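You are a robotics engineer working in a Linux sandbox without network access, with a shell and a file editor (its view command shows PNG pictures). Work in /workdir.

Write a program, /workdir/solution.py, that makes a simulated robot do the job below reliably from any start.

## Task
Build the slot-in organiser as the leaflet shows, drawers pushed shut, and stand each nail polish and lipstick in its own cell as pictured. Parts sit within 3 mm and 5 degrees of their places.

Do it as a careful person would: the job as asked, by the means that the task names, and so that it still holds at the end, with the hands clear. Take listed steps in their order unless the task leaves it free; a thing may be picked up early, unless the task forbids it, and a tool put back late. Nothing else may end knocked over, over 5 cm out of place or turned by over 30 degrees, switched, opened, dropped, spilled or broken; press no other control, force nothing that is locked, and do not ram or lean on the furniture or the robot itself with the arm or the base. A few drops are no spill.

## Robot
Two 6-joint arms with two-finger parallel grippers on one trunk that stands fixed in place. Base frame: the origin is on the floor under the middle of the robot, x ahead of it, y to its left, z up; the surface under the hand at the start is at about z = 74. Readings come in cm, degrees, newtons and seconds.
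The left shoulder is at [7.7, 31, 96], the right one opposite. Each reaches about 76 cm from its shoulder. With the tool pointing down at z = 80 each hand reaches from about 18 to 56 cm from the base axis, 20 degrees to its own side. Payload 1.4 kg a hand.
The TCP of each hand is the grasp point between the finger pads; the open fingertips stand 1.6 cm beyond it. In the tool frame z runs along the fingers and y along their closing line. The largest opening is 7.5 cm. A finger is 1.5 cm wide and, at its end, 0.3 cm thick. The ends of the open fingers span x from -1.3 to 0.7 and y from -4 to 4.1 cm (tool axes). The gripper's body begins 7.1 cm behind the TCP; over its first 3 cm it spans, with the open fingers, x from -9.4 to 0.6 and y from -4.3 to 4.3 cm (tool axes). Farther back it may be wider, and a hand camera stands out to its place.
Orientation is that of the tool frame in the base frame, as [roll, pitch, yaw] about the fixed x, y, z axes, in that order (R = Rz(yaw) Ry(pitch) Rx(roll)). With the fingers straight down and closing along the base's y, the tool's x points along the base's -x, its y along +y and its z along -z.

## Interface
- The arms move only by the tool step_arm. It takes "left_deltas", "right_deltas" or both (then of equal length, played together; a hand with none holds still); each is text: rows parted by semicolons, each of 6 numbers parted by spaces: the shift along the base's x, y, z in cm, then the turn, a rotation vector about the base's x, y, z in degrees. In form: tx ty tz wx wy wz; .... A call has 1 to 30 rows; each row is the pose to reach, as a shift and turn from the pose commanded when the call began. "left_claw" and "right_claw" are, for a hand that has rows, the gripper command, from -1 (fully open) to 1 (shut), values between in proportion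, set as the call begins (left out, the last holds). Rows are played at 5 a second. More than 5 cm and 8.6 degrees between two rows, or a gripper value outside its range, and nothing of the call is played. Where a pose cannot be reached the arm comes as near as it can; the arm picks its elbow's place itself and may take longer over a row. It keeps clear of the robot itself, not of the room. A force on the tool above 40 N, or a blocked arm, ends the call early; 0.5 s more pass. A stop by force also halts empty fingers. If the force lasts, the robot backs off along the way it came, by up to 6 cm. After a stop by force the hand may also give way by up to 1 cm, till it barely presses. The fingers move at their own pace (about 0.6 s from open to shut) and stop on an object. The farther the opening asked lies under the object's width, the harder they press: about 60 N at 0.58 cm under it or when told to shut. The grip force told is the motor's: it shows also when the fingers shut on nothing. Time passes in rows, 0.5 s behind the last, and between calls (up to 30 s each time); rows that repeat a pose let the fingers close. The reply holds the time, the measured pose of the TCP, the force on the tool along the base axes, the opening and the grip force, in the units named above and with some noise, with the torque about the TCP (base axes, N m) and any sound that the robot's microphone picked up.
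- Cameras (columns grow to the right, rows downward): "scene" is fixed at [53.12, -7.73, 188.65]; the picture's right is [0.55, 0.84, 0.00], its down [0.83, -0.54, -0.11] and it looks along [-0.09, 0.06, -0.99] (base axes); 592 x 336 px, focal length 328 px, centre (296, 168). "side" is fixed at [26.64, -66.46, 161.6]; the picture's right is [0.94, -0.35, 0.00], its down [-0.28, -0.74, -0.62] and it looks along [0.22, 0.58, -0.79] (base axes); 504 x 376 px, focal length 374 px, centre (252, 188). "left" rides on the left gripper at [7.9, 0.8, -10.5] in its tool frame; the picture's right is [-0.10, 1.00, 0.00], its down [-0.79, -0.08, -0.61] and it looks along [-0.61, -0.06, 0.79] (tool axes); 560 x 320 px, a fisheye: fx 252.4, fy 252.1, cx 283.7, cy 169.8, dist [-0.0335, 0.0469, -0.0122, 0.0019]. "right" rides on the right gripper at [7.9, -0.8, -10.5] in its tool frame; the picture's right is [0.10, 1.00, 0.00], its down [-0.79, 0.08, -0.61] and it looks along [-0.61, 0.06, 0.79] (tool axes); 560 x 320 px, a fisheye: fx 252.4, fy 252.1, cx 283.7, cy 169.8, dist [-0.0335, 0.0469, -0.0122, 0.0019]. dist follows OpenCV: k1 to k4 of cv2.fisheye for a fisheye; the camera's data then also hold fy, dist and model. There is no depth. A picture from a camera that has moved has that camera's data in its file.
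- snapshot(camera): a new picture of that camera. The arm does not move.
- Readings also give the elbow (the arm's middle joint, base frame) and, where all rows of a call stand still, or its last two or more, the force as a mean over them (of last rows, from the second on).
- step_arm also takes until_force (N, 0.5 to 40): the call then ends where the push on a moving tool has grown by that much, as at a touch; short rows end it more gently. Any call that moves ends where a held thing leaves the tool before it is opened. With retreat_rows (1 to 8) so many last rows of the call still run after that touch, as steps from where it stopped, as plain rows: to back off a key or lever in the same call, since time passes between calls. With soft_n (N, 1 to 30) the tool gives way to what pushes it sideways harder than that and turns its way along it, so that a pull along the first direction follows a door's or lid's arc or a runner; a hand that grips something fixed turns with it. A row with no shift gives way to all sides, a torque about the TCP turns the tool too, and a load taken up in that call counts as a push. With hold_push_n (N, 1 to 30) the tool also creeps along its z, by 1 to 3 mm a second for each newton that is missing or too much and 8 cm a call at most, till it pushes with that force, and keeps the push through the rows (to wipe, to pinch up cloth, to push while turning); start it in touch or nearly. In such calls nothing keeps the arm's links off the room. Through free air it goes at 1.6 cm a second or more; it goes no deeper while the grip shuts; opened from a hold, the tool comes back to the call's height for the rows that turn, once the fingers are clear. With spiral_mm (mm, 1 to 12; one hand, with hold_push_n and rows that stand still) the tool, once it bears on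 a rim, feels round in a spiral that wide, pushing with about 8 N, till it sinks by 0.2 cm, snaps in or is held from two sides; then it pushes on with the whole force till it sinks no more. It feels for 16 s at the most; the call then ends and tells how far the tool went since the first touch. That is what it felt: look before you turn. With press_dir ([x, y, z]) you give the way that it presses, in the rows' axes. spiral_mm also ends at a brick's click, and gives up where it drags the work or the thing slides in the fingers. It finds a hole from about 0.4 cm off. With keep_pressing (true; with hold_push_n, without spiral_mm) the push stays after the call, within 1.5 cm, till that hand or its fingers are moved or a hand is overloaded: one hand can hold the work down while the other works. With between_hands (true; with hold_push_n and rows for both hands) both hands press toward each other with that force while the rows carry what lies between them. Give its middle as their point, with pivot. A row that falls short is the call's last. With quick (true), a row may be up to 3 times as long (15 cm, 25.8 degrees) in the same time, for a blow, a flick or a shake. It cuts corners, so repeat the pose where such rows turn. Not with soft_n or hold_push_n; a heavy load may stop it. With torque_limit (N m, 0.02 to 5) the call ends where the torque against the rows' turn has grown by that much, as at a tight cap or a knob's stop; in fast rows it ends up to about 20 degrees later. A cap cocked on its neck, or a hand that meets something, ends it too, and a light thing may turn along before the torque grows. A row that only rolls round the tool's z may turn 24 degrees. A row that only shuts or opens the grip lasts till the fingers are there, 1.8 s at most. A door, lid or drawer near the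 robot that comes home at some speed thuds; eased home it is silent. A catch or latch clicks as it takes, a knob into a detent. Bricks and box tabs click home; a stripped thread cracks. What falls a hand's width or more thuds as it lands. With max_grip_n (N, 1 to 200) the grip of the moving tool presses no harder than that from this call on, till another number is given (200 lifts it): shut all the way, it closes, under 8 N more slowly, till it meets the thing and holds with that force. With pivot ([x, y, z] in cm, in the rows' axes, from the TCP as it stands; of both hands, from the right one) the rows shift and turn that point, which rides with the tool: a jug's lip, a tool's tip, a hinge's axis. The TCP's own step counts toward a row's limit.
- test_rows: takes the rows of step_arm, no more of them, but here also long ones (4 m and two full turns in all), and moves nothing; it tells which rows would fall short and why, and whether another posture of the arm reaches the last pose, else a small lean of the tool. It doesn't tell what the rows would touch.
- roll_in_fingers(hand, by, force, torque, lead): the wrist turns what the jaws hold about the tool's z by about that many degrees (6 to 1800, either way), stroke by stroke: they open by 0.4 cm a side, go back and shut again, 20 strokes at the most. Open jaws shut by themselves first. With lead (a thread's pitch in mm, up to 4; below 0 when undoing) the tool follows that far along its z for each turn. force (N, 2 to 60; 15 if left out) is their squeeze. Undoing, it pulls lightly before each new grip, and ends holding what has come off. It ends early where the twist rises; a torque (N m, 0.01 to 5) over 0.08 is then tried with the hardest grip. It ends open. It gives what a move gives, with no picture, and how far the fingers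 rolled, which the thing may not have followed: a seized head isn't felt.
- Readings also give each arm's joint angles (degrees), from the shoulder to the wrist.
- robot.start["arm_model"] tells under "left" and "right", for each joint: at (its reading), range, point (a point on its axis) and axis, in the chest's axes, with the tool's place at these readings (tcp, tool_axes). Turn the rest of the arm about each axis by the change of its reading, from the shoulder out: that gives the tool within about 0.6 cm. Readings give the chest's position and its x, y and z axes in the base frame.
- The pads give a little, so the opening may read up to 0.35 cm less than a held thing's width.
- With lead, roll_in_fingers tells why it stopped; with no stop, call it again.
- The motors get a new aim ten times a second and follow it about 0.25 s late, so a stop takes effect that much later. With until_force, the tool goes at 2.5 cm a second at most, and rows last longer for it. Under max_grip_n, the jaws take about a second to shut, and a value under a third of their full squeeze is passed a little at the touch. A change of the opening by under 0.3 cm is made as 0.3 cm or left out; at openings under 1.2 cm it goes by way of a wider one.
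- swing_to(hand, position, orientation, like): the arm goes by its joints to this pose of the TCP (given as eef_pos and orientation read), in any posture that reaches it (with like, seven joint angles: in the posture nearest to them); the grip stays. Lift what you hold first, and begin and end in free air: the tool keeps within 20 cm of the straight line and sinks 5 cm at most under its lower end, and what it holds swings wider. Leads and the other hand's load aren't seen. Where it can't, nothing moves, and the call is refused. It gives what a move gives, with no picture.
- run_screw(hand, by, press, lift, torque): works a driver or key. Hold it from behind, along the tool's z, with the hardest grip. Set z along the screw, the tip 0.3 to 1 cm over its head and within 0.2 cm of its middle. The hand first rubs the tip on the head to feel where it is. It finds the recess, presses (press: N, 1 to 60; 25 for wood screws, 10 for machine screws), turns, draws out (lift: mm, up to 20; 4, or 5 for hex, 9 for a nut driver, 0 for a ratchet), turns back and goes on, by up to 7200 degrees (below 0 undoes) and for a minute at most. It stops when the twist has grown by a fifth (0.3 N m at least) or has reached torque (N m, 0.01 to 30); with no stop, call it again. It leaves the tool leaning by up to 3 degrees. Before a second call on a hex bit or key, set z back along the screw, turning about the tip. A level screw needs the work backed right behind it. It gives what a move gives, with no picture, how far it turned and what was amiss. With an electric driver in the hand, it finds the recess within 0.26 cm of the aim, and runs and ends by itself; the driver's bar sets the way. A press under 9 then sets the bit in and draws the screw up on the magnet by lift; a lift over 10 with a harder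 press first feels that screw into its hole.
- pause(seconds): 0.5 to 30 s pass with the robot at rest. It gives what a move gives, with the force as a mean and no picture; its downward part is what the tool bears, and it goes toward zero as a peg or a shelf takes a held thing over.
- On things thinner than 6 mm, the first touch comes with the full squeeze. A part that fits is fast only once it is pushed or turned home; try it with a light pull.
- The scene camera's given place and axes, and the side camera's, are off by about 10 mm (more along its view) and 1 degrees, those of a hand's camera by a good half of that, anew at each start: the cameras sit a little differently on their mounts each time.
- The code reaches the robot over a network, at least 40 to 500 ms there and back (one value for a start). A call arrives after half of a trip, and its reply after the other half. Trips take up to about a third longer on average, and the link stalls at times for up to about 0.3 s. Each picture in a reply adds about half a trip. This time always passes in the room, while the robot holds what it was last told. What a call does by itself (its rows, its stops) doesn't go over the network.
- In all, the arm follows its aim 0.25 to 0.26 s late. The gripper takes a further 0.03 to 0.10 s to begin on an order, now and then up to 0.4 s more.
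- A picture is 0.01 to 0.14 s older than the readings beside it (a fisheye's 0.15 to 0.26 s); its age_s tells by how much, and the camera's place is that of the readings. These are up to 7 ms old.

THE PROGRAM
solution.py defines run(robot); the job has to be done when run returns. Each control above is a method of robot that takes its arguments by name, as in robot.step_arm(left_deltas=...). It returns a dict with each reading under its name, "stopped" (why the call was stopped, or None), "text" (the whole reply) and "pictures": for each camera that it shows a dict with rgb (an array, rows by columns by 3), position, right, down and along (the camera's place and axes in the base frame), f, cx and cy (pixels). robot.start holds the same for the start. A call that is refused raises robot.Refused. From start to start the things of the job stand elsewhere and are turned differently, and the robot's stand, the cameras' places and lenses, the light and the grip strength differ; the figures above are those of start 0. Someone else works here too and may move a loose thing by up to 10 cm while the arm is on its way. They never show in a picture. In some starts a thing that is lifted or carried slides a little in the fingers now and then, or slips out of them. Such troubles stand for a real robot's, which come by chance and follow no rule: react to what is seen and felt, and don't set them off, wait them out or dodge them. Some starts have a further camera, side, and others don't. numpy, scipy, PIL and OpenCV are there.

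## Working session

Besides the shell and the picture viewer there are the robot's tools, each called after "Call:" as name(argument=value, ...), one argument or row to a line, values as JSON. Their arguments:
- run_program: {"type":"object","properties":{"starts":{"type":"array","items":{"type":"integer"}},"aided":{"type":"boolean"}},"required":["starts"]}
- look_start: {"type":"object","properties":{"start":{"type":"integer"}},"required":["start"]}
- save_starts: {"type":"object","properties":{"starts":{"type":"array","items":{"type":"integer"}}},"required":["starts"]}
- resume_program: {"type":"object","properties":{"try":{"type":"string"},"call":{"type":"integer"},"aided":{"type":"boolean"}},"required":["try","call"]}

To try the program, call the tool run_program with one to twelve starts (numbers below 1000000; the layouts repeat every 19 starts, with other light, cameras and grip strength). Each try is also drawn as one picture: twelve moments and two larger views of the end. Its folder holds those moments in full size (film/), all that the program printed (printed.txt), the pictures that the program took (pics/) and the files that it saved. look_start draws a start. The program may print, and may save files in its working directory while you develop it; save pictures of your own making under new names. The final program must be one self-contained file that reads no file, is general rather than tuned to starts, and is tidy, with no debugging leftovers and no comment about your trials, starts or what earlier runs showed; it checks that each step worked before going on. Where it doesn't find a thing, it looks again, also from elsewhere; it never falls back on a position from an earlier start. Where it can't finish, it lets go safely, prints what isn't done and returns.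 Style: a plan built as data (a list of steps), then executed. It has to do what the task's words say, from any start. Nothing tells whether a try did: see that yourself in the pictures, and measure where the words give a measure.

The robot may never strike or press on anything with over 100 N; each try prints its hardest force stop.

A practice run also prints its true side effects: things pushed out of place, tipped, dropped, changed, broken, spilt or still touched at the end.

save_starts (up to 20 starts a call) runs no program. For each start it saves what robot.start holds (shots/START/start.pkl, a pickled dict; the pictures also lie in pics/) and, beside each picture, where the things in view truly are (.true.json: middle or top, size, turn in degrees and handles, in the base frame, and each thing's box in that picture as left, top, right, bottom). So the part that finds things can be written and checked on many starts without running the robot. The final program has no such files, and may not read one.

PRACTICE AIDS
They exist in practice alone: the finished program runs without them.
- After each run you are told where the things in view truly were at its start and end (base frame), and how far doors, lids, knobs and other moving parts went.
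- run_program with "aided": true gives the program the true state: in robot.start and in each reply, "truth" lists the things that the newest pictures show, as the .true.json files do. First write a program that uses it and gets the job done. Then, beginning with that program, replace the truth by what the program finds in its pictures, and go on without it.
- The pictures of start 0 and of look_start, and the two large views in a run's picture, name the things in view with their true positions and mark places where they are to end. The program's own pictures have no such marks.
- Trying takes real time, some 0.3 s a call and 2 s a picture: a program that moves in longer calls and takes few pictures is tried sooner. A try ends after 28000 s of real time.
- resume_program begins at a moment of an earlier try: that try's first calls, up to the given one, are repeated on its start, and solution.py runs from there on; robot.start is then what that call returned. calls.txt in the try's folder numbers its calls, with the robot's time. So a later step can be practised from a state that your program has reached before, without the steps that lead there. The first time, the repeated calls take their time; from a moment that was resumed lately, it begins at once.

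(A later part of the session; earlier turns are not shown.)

```bash
cd /workdir && cat src/60_world.py
```

```text
# ----------------------------------------------------------------------------------------------
# What is known of the room, and the robot's moves and looks in it
# ----------------------------------------------------------------------------------------------

TABLE, LONGEST_ROW = 74.0, (4.8, 8.3)

# How far a thing may lie from where it is taken to be: deviations along and about its axes.
ROUGH = np.array([1.2, 1.2, 0.05, 0.2, 0.2, 4.0])
STANDING = np.array([0.3, 0.3, 0.05, 0.2, 0.2, 2.0])
IN_HAND = np.array([0.4, 0.05, 0.4, 1.2, 4.0, 1.0])
RUNNING = np.array([0.1, 0.8, 0.03, 0.2, 0.1, 1.0])
SEATED = np.array([0.03, 0.03, 0.03, 0.3, 0.1, 0.1])
DENSITY = {"wood": 0.65, "white": 1.15, "rose": 1.0}


class Failed(Exception):
    """A step that did not work out."""


class Thing:
    """A part: loose in the room, or riding at a pose on a hand or on the base."""

    def __init__(self, name, shape):
        self.name, self.shape = name, shape
        self.on, self.at, self.spread = None, None, np.zeros(6)
        self.pivot = np.eye(4)
        self.attempts = 0
        low, high = shape.hull
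        self.middle = (low + high) / 2
        self.weight = DENSITY.get(shape.material, 0.8) * np.prod(np.diff(shape.boxes, axis=1), -1).sum() / 100
        self.balls = np.vstack([self._filled(b) for b in ([shape.hull] if isinstance(shape, Solid) else shape.boxes)])

    @staticmethod
    def _filled(b):
        radius = min(0.75, (b[1] - b[0]).min() / 2)
        marks = [np.linspace(low + radius, high - radius, math.ceil((high - low - 2 * radius) / 1.6 - 1e-6) + 1)
                 for low, high in b.T]
        return np.array([(*point, radius) for point in itertools.product(*marks)])

    @property
    def T(self):
        return self.at if self.on is None else self.on.T @ self.at

    @property
    def centre(self):
        return apply(self.T, self.middle)

    @property
    def held(self):
        return isinstance(self.on, Arm)

    def rides_on(self, other):
        return self.on is other or isinstance(self.on, Thing) and self.on.rides_on(other)

    def put(self, on, at, spread, pivot=None):
        self.on, self.at, self.spread = on, np.array(at), np.array(spread, float)
        self.pivot = np.eye(4) if pivot is None else pivot


def gaps_to_boxes(balls, T, boxes):
    """The distance from each ball to the boxes of something that stands at T."""
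    points = apply(inv(T), balls[:, :3])[:, None]
    beyond = np.maximum(boxes[:, 0] - points, points - boxes[:, 1])
    distance = np.linalg.norm(np.maximum(beyond, 0), axis=-1) + np.minimum(beyond.max(-1), 0)
    return distance.min(1) - balls[:, 3]


def gaps_to_balls(a, b):
    return (cdist(a[:, :3], b[:, :3]) - b[:, 3]).min(1) - a[:, 3]


class World:
    def __init__(self, robot):
        self.robot = robot
        self.left, self.right = self.arms = [Arm(name, robot.start) for name in ("left", "right")]
        self.things = {name: Thing(name, shape) for name, shape in SHAPES.items()}
        self.fixtures, self.top, self.tints, self.scene_shift = [], None, {}, np.zeros(3)
        self.site, self.rack_home, self.rack_near, self.kept_free = None, None, None, np.zeros((0, 4))

    def __getitem__(self, name):
        return self.things[name]

    def other(self, arm):
        return self.left if arm is self.right else self.right

    def known(self):
        return [thing for thing in self.things.values() if thing.at is not None]

    def trays(self):
        return [thing for thing in self.known() if thing.shape in (TRAY, RACK)]

    def small(self):
        """The bottles and drawers that stand about."""
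        return [thing for thing in self.known() if thing.on is None and thing.name in POLISHES + LIPSTICKS + DRAWERS]

    def near(self, point, count=6, reach=22.0):
        """The things that stand next to a point."""
        things = [thing for thing in self.known() if not thing.held]
        far = {thing: gaps_to_boxes(np.r_[point, 0][None], thing.T, thing.shape.hull[None])[0] for thing in things}
        return [thing for thing in sorted(things, key=far.get)[:count] if far[thing] < reach]

    def floor(self, point):
        """The height of what a thing stands on at a point."""
        on_tray = any((np.abs(apply(inv(tray.T), point)[:2]) < tray.shape.hull[1, :2]).all() for tray in self.trays())
        return TABLE + TRAY_FLOOR * on_tray

    def on_table(self, points):
        """How far points lie inside the table's edge."""
        return -(points[..., :2] @ self.top[:, :2].T + self.top[:, 2]).max(-1)

    def play(self, arm, readings, push=(0, 0, 0), spot=(0, 0, 0), rest=0, claw=None, nudges=()):
        """Takes a hand through readings, one for each row, while its push changes to the one given; nudges add
        to the push row by row."""
        shares = np.r_[np.minimum(1, np.arange(1, len(readings) + 1) / min(len(readings), 5)), np.ones(rest)][:, None]
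        pushes, spots = arm.push + shares * (push - arm.push), arm.spot + shares * (spot - arm.spot)
        pushes[:len(nudges)] += np.reshape(nudges, (-1, 3))
        rows = [arm.sent]
        for T in map(arm.command, list(readings) + [readings[-1]] * rest, pushes, spots):
            count = 1 + int(max(np.array(apart(rows[-1], T)) / LONGEST_ROW))
            rows += [blend(rows[-1], T, (k + 1) / count) for k in range(count)]
        arm.push, arm.spot, arm.aim = np.array(push, float), np.array(spot, float), readings[-1]
        for first in range(1, len(rows), 30):
            self._send(arm, rows[first:first + 30], claw)

    def _send(self, arm, rows, claw):
        deltas = [np.r_[T[:3, 3] - arm.sent[:3, 3], rotvec(T[:3, :3] @ arm.sent[:3, :3].T)] for T in rows]
        arguments = {arm.name + "_deltas": ";".join(" ".join(f"{v:.4f}" for v in row) for row in deltas)}
        if claw is not None:
            arguments[arm.name + "_claw"] = claw
        reply = self.robot.step_arm(**arguments)
        for each in self.arms:
            each.take(reply)
        arm.sent = rows[-1]
        if reply["stopped"] or "as far as the arm can" in reply["text"]:
            arm.aim, arm.push, arm.trim = arm.read.copy(), np.zeros(3), np.zeros(3)
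            arm.sent = arm.read.copy() if reply["stopped"] else arm.command(arm.read, arm.push, arm.spot)
            raise Failed(reply["stopped"] or f"the {arm.name} arm could not go on")

    def move(self, arm, poses, pace=1.0, turning=4.0, rest=2, **pushing):
        """Moves a hand through true poses, on straight lines."""
        self.play(arm, paced(arm.aim, [arm.reading(T) for T in poses], pace, turning), rest=rest, **pushing)

    def glide(self, arm, poses, pace=1.0, turning=4.0, learning=0.5):
        """Moves a hand through free air, and learns by how much it misses its aim."""
        self.move(arm, poses, pace, turning, rest=3)
        miss = arm.aim[:3, 3] - arm.read[:3, 3]
        if np.linalg.norm(miss) > 1.4:
            self.move(arm, [shift(z=2) @ arm.T], 0.6)
            raise Failed(f"something is in the way of the {arm.name} hand")
        arm.trim = np.clip(arm.trim + learning * miss, -0.7, 0.7)

    def relax(self, arm):
        """Lets a hand stay where it has got to, without pushing."""
        self.play(arm, [blend(arm.aim, arm.read, share) for share in (0.5, 1)], rest=1)

    def grip(self, arm, opening):
        """Sets the fingers to an opening; at 0 they shut on what is between them."""
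        if not opening or abs(opening - arm.opening) > 0.3:
            claw = float(np.clip(1 - 2 * opening / 7.55, -1, 1))
            self.play(arm, [arm.aim], arm.push, arm.spot, rest=1 if opening > arm.opening else 3, claw=claw)

    def picture(self, camera, balance=False):
        picture = Picture(self.robot.snapshot(camera=camera)["pictures"][camera])
        if balance:
            self.tints.setdefault(camera, []).extend(table_tint(picture))
        if self.tints.get(camera):
            picture.balance(np.median(self.tints[camera], 0))
        return picture

    def calibrate(self, arm, pictures):
        """Finds where a hand's camera sits, from the outline of its fingers at given openings."""
        node, tool, fit = Node(arm.given_mount), Node(np.eye(4)), Fit()
        fit.tie(node, None, arm.given_mount, [0.55, 0.55, 0.55, 0.45, 0.45, 0.45])
        for picture, opening in pictures:
            fit.see(Body(picture, node), [Body(Fingers(opening), tool)])
        fit.sweep(40).sweep(10).refine()
        arm.mount = node.T
        return fit.support()[0] > 0.8

    def gaps(self, balls, but=()):
        """For each ball the distance (up to 5) to the table, the trunk, the fixtures and what no hand holds."""
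        least = np.minimum(np.minimum(balls[:, 2] - balls[:, 3] - TABLE, trunk_gaps(balls, balls[:, 3]) + 0.5), 5.0)
        for thing in self.known() + self.fixtures:
            if thing not in but and not thing.held:
                T = thing.T
                close = gaps_to_boxes(balls, T, thing.shape.hull[None]) < least
                least[close] = np.minimum(least[close], gaps_to_boxes(balls[close], T, thing.shape.boxes))
        return least

    def room(self, poses, balls, but=()):
        """The least gap that balls riding on each of many poses leave to what stands about."""
        points = np.swapaxes(poses[:, :3, :3] @ balls[:, :3].T, 1, 2) + poses[:, None, :3, 3]
        every = np.c_[points.reshape(-1, 3), np.tile(balls[:, 3], len(poses))]
        return self.gaps(every, but).reshape(len(poses), len(balls)).min(1)

    def look(self, arms, things):
        """Takes a picture with each of these hands and fits the hands and these things to them."""
        return sighting(self, {arm: self.hand_picture(arm) for arm in arms}, things)

    def hand_picture(self, arm, balance=False):
        picture = self.picture(arm.name, balance)
        arm.read = picture.T @ inv(arm.given_mount)
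        return picture


class Sight:
    """Pictures of the hands' cameras taken at one moment, and what they tell about hands and things. With `wider`
    over 1, the hands and what they hold are sought farther from where they are taken to be."""

    def __init__(self, world, pictures, things, wider=1.0):
        self.world, self.wider = world, wider
        self.things = [thing for thing in things if thing.at is not None]
        self.nodes = {each: Node(each.T) for each in world.arms + world.known()}
        self.views = {arm: Body(picture, self.nodes[arm], arm.mount) for arm, picture in pictures.items()}
        self.bodies = {thing: Body(thing.shape, self.nodes[thing]) for thing in world.known()}
        near = [thing for thing in world.known() if thing not in self.things
                and any(np.linalg.norm(thing.centre - other.centre) < 22 for other in self.things)]
        self.screens = [self.bodies[thing] for thing in near]
        self.screens += [Body(Gripper(arm.opening), self.nodes[arm]) for arm in world.arms]
        self.last, self.alone, self.shown = None, {}, {}

    def _see(self, fit, arms, things, bodies=None):
        rest = [self.bodies[thing] for thing in self.things if thing not in things]
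        for arm in arms:
            fit.see(self.views[arm], bodies or [self.bodies[thing] for thing in things], rest + self.screens)
        return fit

    def _sweep(self, fit, mover, radius, tries):
        """Sweeps for a hand or a thing, and takes along what rides on it."""
        before = self.nodes[mover].T
        for reach in (radius, 20)[:1 + (radius > 45)]:
            fit.sweep(round(reach), tries)
        for thing in self.bodies:
            if thing.rides_on(mover):
                self.nodes[thing].T = self.nodes[mover].T @ inv(before) @ self.nodes[thing].T

    def _spread(self, thing):
        return np.maximum(thing.spread, IN_HAND * self.wider / 1.5) if thing.held and self.wider > 1 else thing.spread

    def _tie(self, fit, thing):
        fit.tie(self.nodes[thing], self.nodes.get(thing.on), thing.at, self._spread(thing), thing.pivot)

    def _sweep_hand(self, arm):
        standing = [thing for thing in self.things if not thing.held]
        loose = min([thing.spread[:2].max() for thing in standing if thing.on is None], default=0.0)
        spread = arm.spread(self.wider) + rotated(np.diag([loose, loose, 0, 0, 0, loose * 2]) ** 2, arm.read[:3, :3].T)
        size, fit = math.sqrt(np.diag(spread) @ [1, 1, 1, 0.1, 0.1, 0.1] / 3), Fit()
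        fit.tie(self.nodes[arm], None, arm.T, spread)
        self._see(fit, [arm], standing)
        if arm.holds in self.things:
            held = Body(arm.holds.shape, self.nodes[arm], inv(self.nodes[arm].T) @ self.nodes[arm.holds].T)
            self._see(fit, [other for other in self.views if other is not arm], [arm.holds], [held])
        if size > 0.1:
            self._sweep(fit, arm, min(70, 8 + 30 * size), 1200 if self.wider == 1 else 3600)

    def _sweep_thing(self, thing, arms):
        spread, fit = self._spread(thing), Fit()
        size = spread[:3].max() + 0.1 * spread[3:].max()
        if size > 0.35:
            self._tie(fit, thing)
            self._sweep(self._see(fit, arms, [thing]), thing, min(40, 6 + 20 * size), 600)

    def fit(self):
        """Sweeps for each hand, then for each uncertain thing, and refines all together."""
        for arm in sorted(self.views, key=lambda each: each.holds is not None):
            if arm.holds in self.things and len(self.views) > 1:
                self._sweep_thing(arm.holds, [arm])
            self._sweep_hand(arm)
        for thing in self.things:
            if thing.held or len(self.things) > 1:
                self._sweep_thing(thing, self.views)
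        return self.settle()

    def settle(self):
        self.last = fit = Fit()
        for arm in self.views:
            fit.tie(self.nodes[arm], None, arm.T, arm.spread(self.wider))
        for thing in self.things:
            self._tie(fit, thing)
        self._see(fit, self.views, self.things).refine()
        self.alone = {thing: fit.support(self.bodies[thing]) for thing in self.things}
        for thing in self.things:
            shares, pieces = np.array([self.alone[each] for each in self.things if each is thing or each.rides_on(thing)]).T
            self.shown[thing] = (shares @ pieces / max(pieces.sum(), 1e-6), pieces.sum())
        return self

    def borne_out(self):
        """How well the worst of the pictures, and what the hands hold, agree with the fit."""
        shares = [self.last.support(view=view) for view in self.views.values()]
        shares += [self.shown[thing] for thing in self.things if thing.held]
        return min([share for share, pieces in shares if pieces > 15], default=0.0)

    def sure(self, thing, pieces=15):
        """Whether a thing, with what it carries, showed where it was fitted."""
        return self.shown[thing][0] > 0.58 and self.shown[thing][1] > pieces

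    def placed(self, arm):
        """Whether the pictures tell where a hand is: by what it sees, or by what it is seen to hold."""
        shares = [self.last.support(self.bodies[thing], self.views[arm]) for thing in self.things if not thing.held]
        shares += [self.last.support(self.bodies[arm.holds], view) for other, view in self.views.items()
                   if arm.holds in self.things and other is not arm and self.placed(other)]
        return self.last.support(view=self.views[arm])[0] > 0.45 and any(s > 0.62 and n > 15 for s, n in shares)

    def adopt(self):
        """Takes over the hands and the things that were well seen."""
        for arm in filter(self.placed, self.views):
            arm.learn(self.nodes[arm].T, self.last.doubt(self.nodes[arm]))
        for thing in filter(self.sure, self.things):
            node = self.nodes[thing]
            thing.at = node.T if thing.on is None else inv(self.nodes[thing.on].T) @ node.T
            if thing.on is None:
                left = np.sqrt(np.diag(self.last.doubt(node)))
                thing.spread = np.minimum(thing.spread, np.maximum(left, [0.1, 0.1, 0.03, 0.1, 0.1, 0.4]))
            elif thing.held and len(self.views) > 1:
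                thing.spread = np.minimum(thing.spread, IN_HAND / 2.5)
        return self


def sighting(world, pictures, things):
    """The best fit to some pictures; one that agrees with nothing is left out."""
    sight = Sight(world, pictures, things).fit()
    if sight.borne_out() < 0.68:
        wide = Sight(world, pictures, things, 2.5).fit()
        sight = wide if wide.last.support()[0] > sight.last.support()[0] + 0.04 else sight
    good = {arm: picture for arm, picture in pictures.items() if arm.holds or sight.placed(arm)}
    return sighting(world, good, things) if 0 < len(good) < len(pictures) else sight
```

```bash
cd /workdir && cat src/65_find.py src/70_grasp.py src/72_motion.py
```

```text
# ----------------------------------------------------------------------------------------------
# Finding things in a whole picture
# ----------------------------------------------------------------------------------------------

WORK_AREA = box(20, 85, -80, 70, 0, 0)[:, :2]
TABLE_COLOUR = np.array([138.0, 150.0, 147.0], np.float32)


def table_tint(picture):
    """How the table's colour in a picture differs from its true one; nothing if little of the table shows."""
    spots = apply(inv(picture.T), list(itertools.product(range(38, 80), range(-70, 70), [TABLE])))
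    pixels = picture.project(spots)
    colours = picture.colours(pixels[picture.inside(pixels) & (spots[:, 2] > 1)])
    colours = colours[(colours.max(1) > 80) & (colours[:, 0] < 1.15 * colours[:, 1])]
    if len(colours) < 500:
        return []
    usual = np.median(colours, 0)
    for _ in range(6):
        ratio = np.log((colours + 1) / (usual + 1))
        level = ratio.mean(1)
        weight = np.exp(-((ratio - level[:, None]) ** 2).sum(1) / 0.06**2 - (level / 0.35) ** 2) + 1e-9
        usual = weight @ colours / weight.sum()
    return [(usual / TABLE_COLOUR).astype(np.float32)]


def disc(radius):
    return cv2.getStructuringElement(cv2.MORPH_ELLIPSE, (2 * radius + 1,) * 2)


class Search:
    """One picture taken from a known place, and the parts of it that are hidden or already accounted for."""

    def __init__(self, world, picture, T):
        self.world, self.picture, self.T, self.back = world, picture, T, inv(T)
        self.view = Body(picture, Node(T))
        self.pixels = np.stack(np.meshgrid(*map(np.arange, picture.size)), -1)
        ground = self.ground(self.pixels, TABLE + 2)[..., :2]
        self.area = picture.inside(self.pixels, 1) & ((ground > WORK_AREA[0]) & (ground < WORK_AREA[1])).all(-1)
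        self.screens = [Body(Gripper(arm.opening), Node(arm.T)) for arm in world.arms]
        self.hidden, self.taken = ~picture.inside(self.pixels, 1), np.zeros(self.area.shape, bool)
        for arm, screen in zip(world.arms, self.screens):
            for lump in screen.what.lumps:
                self.hidden |= self.mask(apply(arm.T, lump.points), 2)
            for ball in arm.balls(arm.T, arm.opening):
                if ball[3] > 2 and np.linalg.norm(ball[:3] - T[:3, 3]) > 18:
                    self.hidden |= self.mask(ball[:3] + 0.75 * ball[3] * corners(box(-1, 1, -1, 1, -1, 1)))

    def ground(self, pixels, height):
        """Where the rays of pixels meet a level plane."""
        rays = self.picture.rays(pixels) @ self.T[:3, :3].T
        return self.T[:3, 3] + rays * (height - self.T[2, 3]) / np.minimum(rays[..., 2:], -0.05)

    def figure(self, points):
        """The outline, in pixels, of the convex body round points of the room."""
        P = apply(self.back, points)
        if self.picture.fisheye:
            P = ((P[:, None] + P) / 2).reshape(-1, 3)
        P = P[P[:, 2] > 0.5]
        return cv2.convexHull(self.picture.project(P).astype(np.float32))[:, 0] if len(P) > 2 else None

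    def mask(self, points, wider=0):
        mask, figure = np.zeros(self.area.shape, np.uint8), self.figure(points)
        if figure is not None:
            cv2.fillConvexPoly(mask, np.rint(np.clip(figure, -3000, 3000)).astype(np.int32), 1)
        return cv2.dilate(mask, disc(wider)) > 0

    def claim(self, thing):
        points = thing.shape.skin if isinstance(thing.shape, Round) else corners(thing.shape.hull)
        if thing in self.world.fixtures:
            points = (thing.shape.skin - thing.middle) * (0.8, 0.8, 0.6) + thing.middle
            points = points[ConvexHull(points).vertices]
        self.taken |= self.mask(apply(thing.T, points), 1)

    def from_above(self, image, height):
        """An image of the picture laid out on a level plane: one cell for each centimetre of x and y."""
        spots = np.stack(np.meshgrid(np.arange(100), np.arange(200) - 100, [height], indexing="ij"), -1)[:, :, 0]
        P = apply(self.back, spots)
        pixels = self.picture.project(P)
        shown = self.picture.inside(pixels, 1) & (P[..., 2] > 1)
        return np.uint8(shown & (self.picture.colours(pixels, np.float32(image * ~self.hidden)) > 0.5))

    def table(self):
        """The cells of the table that show bare."""
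        bare = cv2.morphologyEx(self.from_above(likeness("table", self.picture.rgb), TABLE), cv2.MORPH_OPEN, disc(1))
        patches, count = ndimage.label(bare)
        large = 1 + np.flatnonzero(ndimage.sum(bare, patches, range(1, count + 1)) > 150)
        return np.argwhere(np.isin(patches, large)) - (0, 100)

    def fixtures(self):
        """Boxes round the large pale things on the table."""
        rgb = self.picture.rgb
        pale = (rgb.max(-1) > 100) & (likeness("table", rgb) < 0.3) & (likeness("wood", rgb) < 0.6) & ~self.taken
        cells = self.from_above(pale & (likeness("rose", rgb) < 0.5), TABLE + 3)
        cells *= self.world.on_table(np.moveaxis(np.indices(cells.shape), 0, -1) - (0, 100)) > 2
        cells = cv2.morphologyEx(cv2.morphologyEx(cells, cv2.MORPH_OPEN, disc(1)), cv2.MORPH_CLOSE, disc(2))
        found = []
        for outline in cv2.findContours(cells, cv2.RETR_EXTERNAL, cv2.CHAIN_APPROX_SIMPLE)[0]:
            if cv2.contourArea(outline) > 150:
                filled = np.argwhere(cv2.fillConvexPoly(np.zeros_like(cells), cv2.convexHull(outline), 1)) - (0, 100)
                strips = [filled[filled[:, 0] // 3 == row] for row in np.unique(filled[:, 0] // 3)]
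                boxes = [np.c_[[strip.min(0) - 0.5, strip.max(0) + 0.5], [0, 11]] for strip in strips]
                found.append(Thing("fixture", Solid("white", boxes, spacing=9)))
                found[-1].put(None, shift(z=TABLE), np.zeros(6))
        return found

    def guesses(self, thing, stances):
        """Poses at which the thing's figure fills a patch of its colour, the best first, with their merits."""
        unknown = self.hidden | self.taken
        like = seeds = np.float32(likeness(thing.shape.material, self.picture.rgb) * ~unknown)
        if thing.shape.material == "dark":
            like = np.float32((1 - likeness("table", self.picture.rgb)) * ~unknown)
        inner = np.where(unknown, np.float32(0.4), like)
        patches, _ = ndimage.label(ndimage.binary_dilation((seeds > 0.5) & self.area))
        found = []
        for index, place in enumerate(ndimage.find_objects(patches), 1):
            patch = self.pixels[place][(patches[place] == index) & (seeds[place] > 0.5)]
            for stance, yaws in stances:
                found += self._laid(thing, stance, yaws, patch, inner, like)
        return sorted(found, key=lambda guess: -guess[0])

    def _laid(self, thing, stance, yaws, patch, inner, like):
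        middle = apply(stance, thing.shape.skin.mean(0))
        centre = self.ground(patch.mean(0), TABLE + middle[2])
        rim = max(2, round(0.8 * self.picture.f[0] / np.linalg.norm(centre - self.T[:3, 3])))
        found = []
        for yaw in yaws:
            T = flat(*centre, yaw) @ pose(-middle) @ stance
            figure = self.figure(apply(T, thing.shape.skin))
            if figure is None or not 0.15 < len(patch) / (cv2.contourArea(figure) + 1) < 8:
                continue
            corner = np.floor(figure.min(0)).astype(int) - rim
            size = np.ceil(figure.max(0)).astype(int) + rim + 1 - corner
            stencil = np.zeros(size[::-1], np.uint8)
            cv2.fillConvexPoly(stencil, np.rint((figure - corner) * 16).astype(np.int32), 1, shift=4)
            ring = cv2.dilate(stencil, disc(rim)) - stencil
            play = np.abs(np.ptp(patch, axis=0) - np.ptp(figure, axis=0)).astype(int) // 2 + 2 * rim + size // 6
            merit = 0
            for image, kernel, sign in ((inner, cv2.erode(stencil, np.ones((2, 2))), 1), (like, ring, -1)):
                window = cv2.warpAffine(image, np.c_[np.eye(2), play - corner], tuple((size + 2 * play).tolist()))
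                merit += sign * cv2.matchTemplate(window, np.float32(kernel / max(1, kernel.sum())), cv2.TM_CCORR)
            _, best, _, at = cv2.minMaxLoc(merit)
            found.append((best, pose(self.ground(patch.mean(0) + at - play, centre[2]) - centre) @ T))
        return found

    def fitted(self, thing, T):
        """A resting pose drawn onto the picture's edges, and the share of its edges that the picture bears out."""
        if thing.shape.material != "dark":
            middle = apply(T, thing.middle)
            rise = self.world.floor(middle) - TABLE
            T = pose((middle - self.T[:3, 3]) * rise / (middle[2] - self.T[2, 3])) @ T
        node, fit = Node(T), Fit()
        fit.tie(node, None, T, [0.6, 0.6, 0.02, 0.1, 0.1, 5], pose(thing.middle, T[:3, :3].T))
        fit.see(self.view, [Body(thing.shape, node)], self.screens)
        fit.sweep(8, 300).refine()
        return node.T, fit.support()[0]

    def find(self, thing, stances, near=None, within=1e3):
        """The best pose for a thing with its merit (2 at best), or None."""
        tried = []
        for merit, T in self.guesses(thing, stances):
            if merit < 0.3 or len(tried) > 3:
                break
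            close = near is None or np.linalg.norm(apply(T, thing.middle)[:2] - near[:2]) < within
            if close and all(max(apart(T, U) / np.array([2, 25])) > 1 for _, U, _ in tried):
                fitted, support = self.fitted(thing, T)
                tried.append((merit + support, T, fitted))
        return max(tried, key=lambda each: each[0])[::2] if tried else None

    def share(self, material, thing):
        """Where the pixels of a material lie that show on a tray, in the tray's axes."""
        shown = self.mask(apply(thing.T, thing.shape.skin)) & ~self.hidden & (likeness(material, self.picture.rgb) > 0.5)
        return apply(inv(thing.T), self.ground(self.pixels[shown], TABLE + 3))

    def sample(self, thing, T, points):
        """The colours at points of a thing that stands at T, or None if they are mostly out of sight."""
        P = apply(self.back @ T, points)
        pixels = self.picture.project(P)
        shown = self.picture.inside(pixels) & (P[:, 2] > 1) & ~thing.shape.hides(apply(inv(T), self.T[:3, 3]), points)
        shown &= self.picture.colours(pixels, np.float32(self.hidden)) < 0.1
        for other in self.world.near(T[:3, 3]):
            if other is not thing:
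                shown &= ~other.shape.hides(apply(inv(other.T), self.T[:3, 3]), apply(inv(other.T) @ T, points))
        return self.picture.colours(pixels[shown]) if shown.mean() > 0.3 else None

    def facing(self, thing, T):
        """How well the picture agrees that a thing faces as it does at T, by its knob, label or groove; 0 if these
        are out of sight."""
        along = np.linspace(-1, 1, 20)[:, None] * (1, 0, 0)
        if thing.shape is DRAWER:
            mark, plain = 0.4 * along + (0, -4.5, 2.92), 0.5 * along + 2.2 * np.sign(along) + (0, -4.5, 2.92)
        elif thing.shape is DECK:
            mark, plain = 2.6 * along + (0, -4.72, 2.3), 1.5 * along + 5.5 * np.sign(along) + (0, -4.72, 2.3)
        else:
            mark, plain = (8 * along + (0, y, BASE_TOP + 0.02) for y in (GROOVE_Y, GROOVE_Y + 1.2))
        mark, plain = self.sample(thing, T, mark), self.sample(thing, T, plain)
        if mark is None or plain is None:
            return 0.0
        if thing.shape is DRAWER:
            return likeness("wood", mark).mean() - likeness("wood", plain).mean() - 0.2
        return 0.85 - np.median(mark[:, 0]) / np.median(plain[:, 0])


# ----------------------------------------------------------------------------------------------
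# Ways to hold each kind of part
# ----------------------------------------------------------------------------------------------


def grasp(point, yaw=0.0, lean=0.0, slant=0.0):
    """The tool's pose with the fingertips at a point. At yaw 0 the fingers close along y; they lean in the plane
    of their pads and slant out of it."""
    return pose(point) @ turn(z=yaw) @ turn(x=slant) @ turn(y=lean) @ DOWN @ shift(z=-TIP)


class Grasps:
    """The grasps of one kind of part. Each spot is (point, yaw, cost); turns are those that leave the part alike."""

    def __init__(self, shape, spots, width, opening, slant=0, turns=(0,), ease=1.0):
        self.width, self.opening = width, opening
        bulk = hand_balls(opening)[hand_balls(opening)[:, 3] > 1]
        rows = [(point, yaw + flip, lean, cost + (lean / 18) ** 2)
                for point, yaw, cost in spots for flip in (0, 180)[:1 + (len(turns) < 3)] for lean in range(-40, 41, 5)]
        rows = [row for row in rows if gaps_to_boxes(moved(grasp(*row[:3]), bulk), np.eye(4), shape.boxes).min() > 0.6]
        slants = np.linspace(-slant, slant, 9 if slant else 1)
        self.points, self.costs = np.array([row[0] for row in rows]), np.array([row[3] for row in rows])
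        self.held = np.array([grasp(*row[:3]) for row in rows])
        self.taken = np.array([[grasp(*row[:3], angle) for angle in slants] for row in rows])
        self.slant_costs = (slants / 7) ** 2 / ease
        self.turns = np.array([turn(z=angle) for angle in turns])


def along_top(xs, z):
    return [((x, 0, z), 0, 0.15 * abs(x)) for x in xs]


BOTH_WAYS, ALL_ROUND = (0, 180), range(0, 360, 15)
GRASPS = {shape: Grasps(shape, *ways) for shape, *ways in [
    (BACK, along_top((-6, -3, 0, 3, 6), 4.0), 0.6, 2.4, 12, BOTH_WAYS),
    (SIDE, along_top((-2.5, 0, 1.2), 4.0), 0.6, 2.4, 12),
    (LONG, along_top((-6.5, -2.2, 2.2, 6.5), 1.8), 0.4, 2.0, 12, BOTH_WAYS),
    (SHORT, along_top((-2.1, 2.1), 1.9), 0.4, 2.0, 12, BOTH_WAYS),
    (DECK, [((x, -4.3, 1.7), 0, 0.4 * abs(x)) for x in (-2.2, 0, 2.2)], 0.8, 2.8, 36, (0,), 6),
    (DRAWER, [((0, -3.17, 3.15), 0, 0)], 0.3, 2.4, 24, (0,), 3),
    (BASE, [((0, y, BASE_TOP), 90, 0.1 * abs(y)) for y in (-3.5, -0.7, 2.2)], 0.4, 2.0, 16),
    (RACK, [((0, RAILS["middle divider"][2], TRAY_FLOOR), 0, 0)], 1.4, 3.0, 16),
    *[(SHAPES[name], [((0, 0, 5.8), 0, 0)], 1.48, 3.6, 0, ALL_ROUND) for name in POLISHES],
    *[(SHAPES[name], [((0, 0, 5.2), 0, 0)], 2.2, 4.0, 0, ALL_ROUND) for name in LIPSTICKS]]}

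# A way to carry a part: the arm, the grasp, and the part's turn and the slant as it is taken and its turn as it is set.
Hold = collections.namedtuple("Hold", "cost arm index take slant give")


def strain(arm, poses, lift=0.0, margin=0.7):
    """How much it costs an arm to be at true poses, and above them by a lift; infinite where it cannot."""
    slack = arm.slack(arm.reading(poses))
    if lift:
        slack = np.minimum(slack, arm.slack(arm.reading(shift(z=lift) @ poses)))
    return np.where(slack > margin, 2.0 / np.maximum(slack, 0.1) ** 2, np.inf)


def taking(arm, shape, T):
    """The costs of taking a part that stands at one pose or many, by turn, grasp and slant."""
    ways = GRASPS[shape]
    return strain(arm, T[..., None, None, None, :, :] @ (ways.turns[:, None, None] @ ways.taken), 2) + ways.slant_costs


def giving(arm, shape, frames, courses):
    """The costs of bringing a part along the easiest of some courses (lists of offsets from one frame or many), by
    turn and grasp."""
    ways = GRASPS[shape]
    held = ways.turns[:, None] @ ways.held
    return np.min([np.max([strain(arm, frames[..., None, None, :, :] @ (at @ held)) for at in course], 0)
                   for course in courses], 0)


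def crowding(world, costs, poses, opening, but):
    """Adds to finite costs for a hand that comes close to other things; infinite where it touches them."""
    costs, finite = costs.copy(), np.isfinite(costs)
    if finite.any():
        gap = world.room(poses[finite], hand_balls(opening), but)
        costs[finite] += np.where(gap > 0.1, 0.8 / np.maximum(gap, 0.1), np.inf)
    return costs


def choose(world, thing, frame, courses, but=(), arms=None):
    """The best way to carry a thing from where it stands along a course in a frame, or None."""
    ways, holds, but = GRASPS[thing.shape], [], [thing, *but]
    for arm in arms or world.arms:
        take, give = taking(arm, thing.shape, thing.T), giving(arm, thing.shape, frame, courses)
        rough = take.min((0, 2)) + give.min(0) + ways.costs
        idle = np.argsort(rough)[min(40, np.isfinite(rough).sum()):]
        take[:, idle], give[:, idle] = np.inf, np.inf
        take = crowding(world, take, thing.T @ ways.turns[:, None, None] @ ways.taken, ways.opening, but)
        give = crowding(world, give, frame @ courses[0][-1] @ ways.turns[:, None] @ ways.held, ways.width + 1.2, but)
        total = take.min((0, 2)) + give.min(0) + ways.costs
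        index = np.argmin(total)
        turned, slant = np.unravel_index(np.argmin(take[:, index]), take[:, index].shape)
        holds.append(Hold(total[index], arm, index, ways.turns[turned], slant, ways.turns[np.argmin(give[:, index])]))
    best = min(holds, key=lambda hold: hold.cost)
    return best if np.isfinite(best.cost) else None


# ----------------------------------------------------------------------------------------------
# Ways through the room, and places to look from
# ----------------------------------------------------------------------------------------------

LIFTS = sorted(itertools.product((0, 4, 8, 13, 19), repeat=2), key=sum)
ARMS_APART = 6.0
AIMS = np.array([turn(z=bearing) @ turn(y=tilt) @ turn(z=roll) @ DOWN for bearing in range(0, 360, 20)
                 for tilt in (10, 25, 40, 55, 70, 82) for roll in range(0, 360, 30)])


class NoWay(Failed):
    """A move that was not begun, for want of a clear way."""


def by_joints(arm, waypoints):
    """True poses, a few degrees of the joints apart, through some waypoints."""
    joints = [np.clip(arm.solve(arm.reading(T))[0], *LIMITS.T) for T in waypoints]
    poses = []
    for a, b in zip(joints, joints[1:]):
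        count = math.ceil(np.abs((b - a) / (3, 3, 3, 5, 5, 8)).max() - 1e-3)
        poses += [arm.true(arm.links(q)[0]) for q in np.linspace(a, b, count + 1)[1:]]
    return poses or [waypoints[-1]]


def between_arms(world, arm, poses):
    """The gap to the other arm at each pose."""
    other = world.other(arm)
    balls = other.laden(other.T)
    return np.array([gaps_to_balls(arm.laden(T), balls).min() for T in poses])


def route(world, arm, goal, alone):
    """The lowest way to a pose that keeps well clear of everything, or else the clearest; None if all touch."""
    def gaps(poses):
        gap = world.gaps(np.vstack([arm.laden(T) for T in poses])).reshape(len(poses), -1).min(1)
        return gap if alone else np.minimum(gap, between_arms(world, arm, poses) - ARMS_APART + 2.5)

    def raised(T, height):
        return arm.within_reach(shift(z=height) @ T) if height else T

    start, best = arm.true(arm.aim), (-np.inf, None)
    ends = gaps([start, goal])
    tucked = np.r_[arm.solve(arm.aim)[0][0] / 2 + arm.solve(goal)[0][0] / 2, REST[1:]]
    ways = [[raised(start, up), raised(goal, down)] for up, down in LIFTS]
    ways += [[raised(start, lift), arm.true(arm.links(tucked)[0]), raised(goal, lift)] for lift in (0, 5, 12)]
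    for way in ways:
        poses = by_joints(arm, [start, *way, goal])
        gone = cdist([T[:3, 3] for T in poses], [start[:3, 3], goal[:3, 3]])
        gap, wanted = gaps(poses), np.minimum(2.5, (ends + 0.3 * gone).min(1)) - 0.25
        if (gap > np.minimum(0.4, wanted)).all() and (gap - wanted).min() > best[0]:
            best = ((gap - wanted).min(), poses)
        if best[0] > 0:
            break
    return best[1]


def travel(world, arm, goal):
    """Takes a hand to a pose by a clear way; an empty other hand makes room."""
    other = world.other(arm)
    poses = route(world, arm, goal, alone=not other.holds and not resting(other))
    if poses and not other.holds and between_arms(world, arm, poses).min() < ARMS_APART:
        rest(world, other)
    if not poses:
        raise NoWay(f"no clear way for the {arm.name} hand")
    arm.trim *= 0.5
    world.glide(arm, poses, 3.0, 7.0, learning=0)


def resting(arm):
    return np.abs(arm.joints - REST).max() < 5


def rest(world, arm):
    if not resting(arm):
        poses = route(world, arm, arm.true(arm.links(REST)[0]), alone=False)
        if not poses:
            raise NoWay(f"no clear way back for the {arm.name} hand")
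        world.move(arm, poses, 3.0, 7.0, rest=2)


def vantages(world, arm, points, far=24.0, height=50.0, across=None, spare=()):
    """Poses, with their costs, from which a hand's camera sees points from about this far and this many degrees
    above, if it can along a level direction, and that leave room for the other hand at some spare poses."""
    target, other, hand = points.mean(0), world.other(arm), hand_balls(OPEN)
    poses = np.vstack([pose(target) @ AIMS @ shift(0.45 * d - 7.9, 0, 10.5 - 0.89 * d)
                       for d in far + np.array([-3, 2, 8, 15])])
    sight, joints = target - (poses @ arm.mount)[:, :3, 3], arm.solve(poses)[0]
    distance = np.linalg.norm(sight, axis=1)
    costs = strain(arm, poses) + np.abs(distance - far) / 6 + np.abs(joints[:, 5] - arm.joints[5]) / 200
    costs += ((np.arcsin(-sight[:, 2] / distance) / RAD - height) / 20) ** 2 + np.maximum(joints[:, 0] - 45, 0) / 10
    if across is not None:
        costs += 2.5 * (1 - np.abs(unit(sight[:, :2]) @ unit(across[:2])))
    screens = [(thing.shape, thing.T) for thing in world.near(target, 10)]
    order, busy, found = np.argsort(costs)[:np.isfinite(costs).sum()], np.zeros((0, 4)), []
    if other.holds or len(spare):
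        screens.append((Gripper(other.opening), other.T))
        busy = np.vstack([other.laden(T) for T in [other.T, *spare]])
        for ball in hand[hand[:, 3] > 2]:
            spots = np.c_[poses[order, :3, :3] @ ball[:3] + poses[order, :3, 3], np.full(len(order), ball[3])]
            order = order[gaps_to_balls(spots, busy) > ARMS_APART + 0.5]
    for k in order[:400][world.room(poses[order[:400]], hand) > 3]:
        if len(found) < 60 and not (len(busy) and gaps_to_balls(arm.balls(poses[k], OPEN), busy).min() < ARMS_APART + 0.5):
            eye = (poses[k] @ arm.mount)[:3, 3]
            hidden = np.any([shape.hides(apply(inv(T), eye), apply(inv(T), points)) for shape, T in screens], 0)
            found.append((costs[k] + 5 * np.mean(hidden), arm, poses[k]))
    return found


def look_from(world, arms, points, **wishes):
    """Takes the hand that does it best to a place from which it sees points."""
    places, tried = [place for arm in arms for place in vantages(world, arm, points, **wishes)], []
    for _, arm, T in sorted(places, key=lambda place: place[0]):
        if len(tried) < 6 and all(apart(T, U)[0] > 6 for U in tried):
            tried.append(T)
            try:
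                travel(world, arm, T)
            except NoWay:
                continue
            if not arm.holds:
                world.grip(arm, OPEN)
            return arm
    raise NoWay("there is no place to look from")
```

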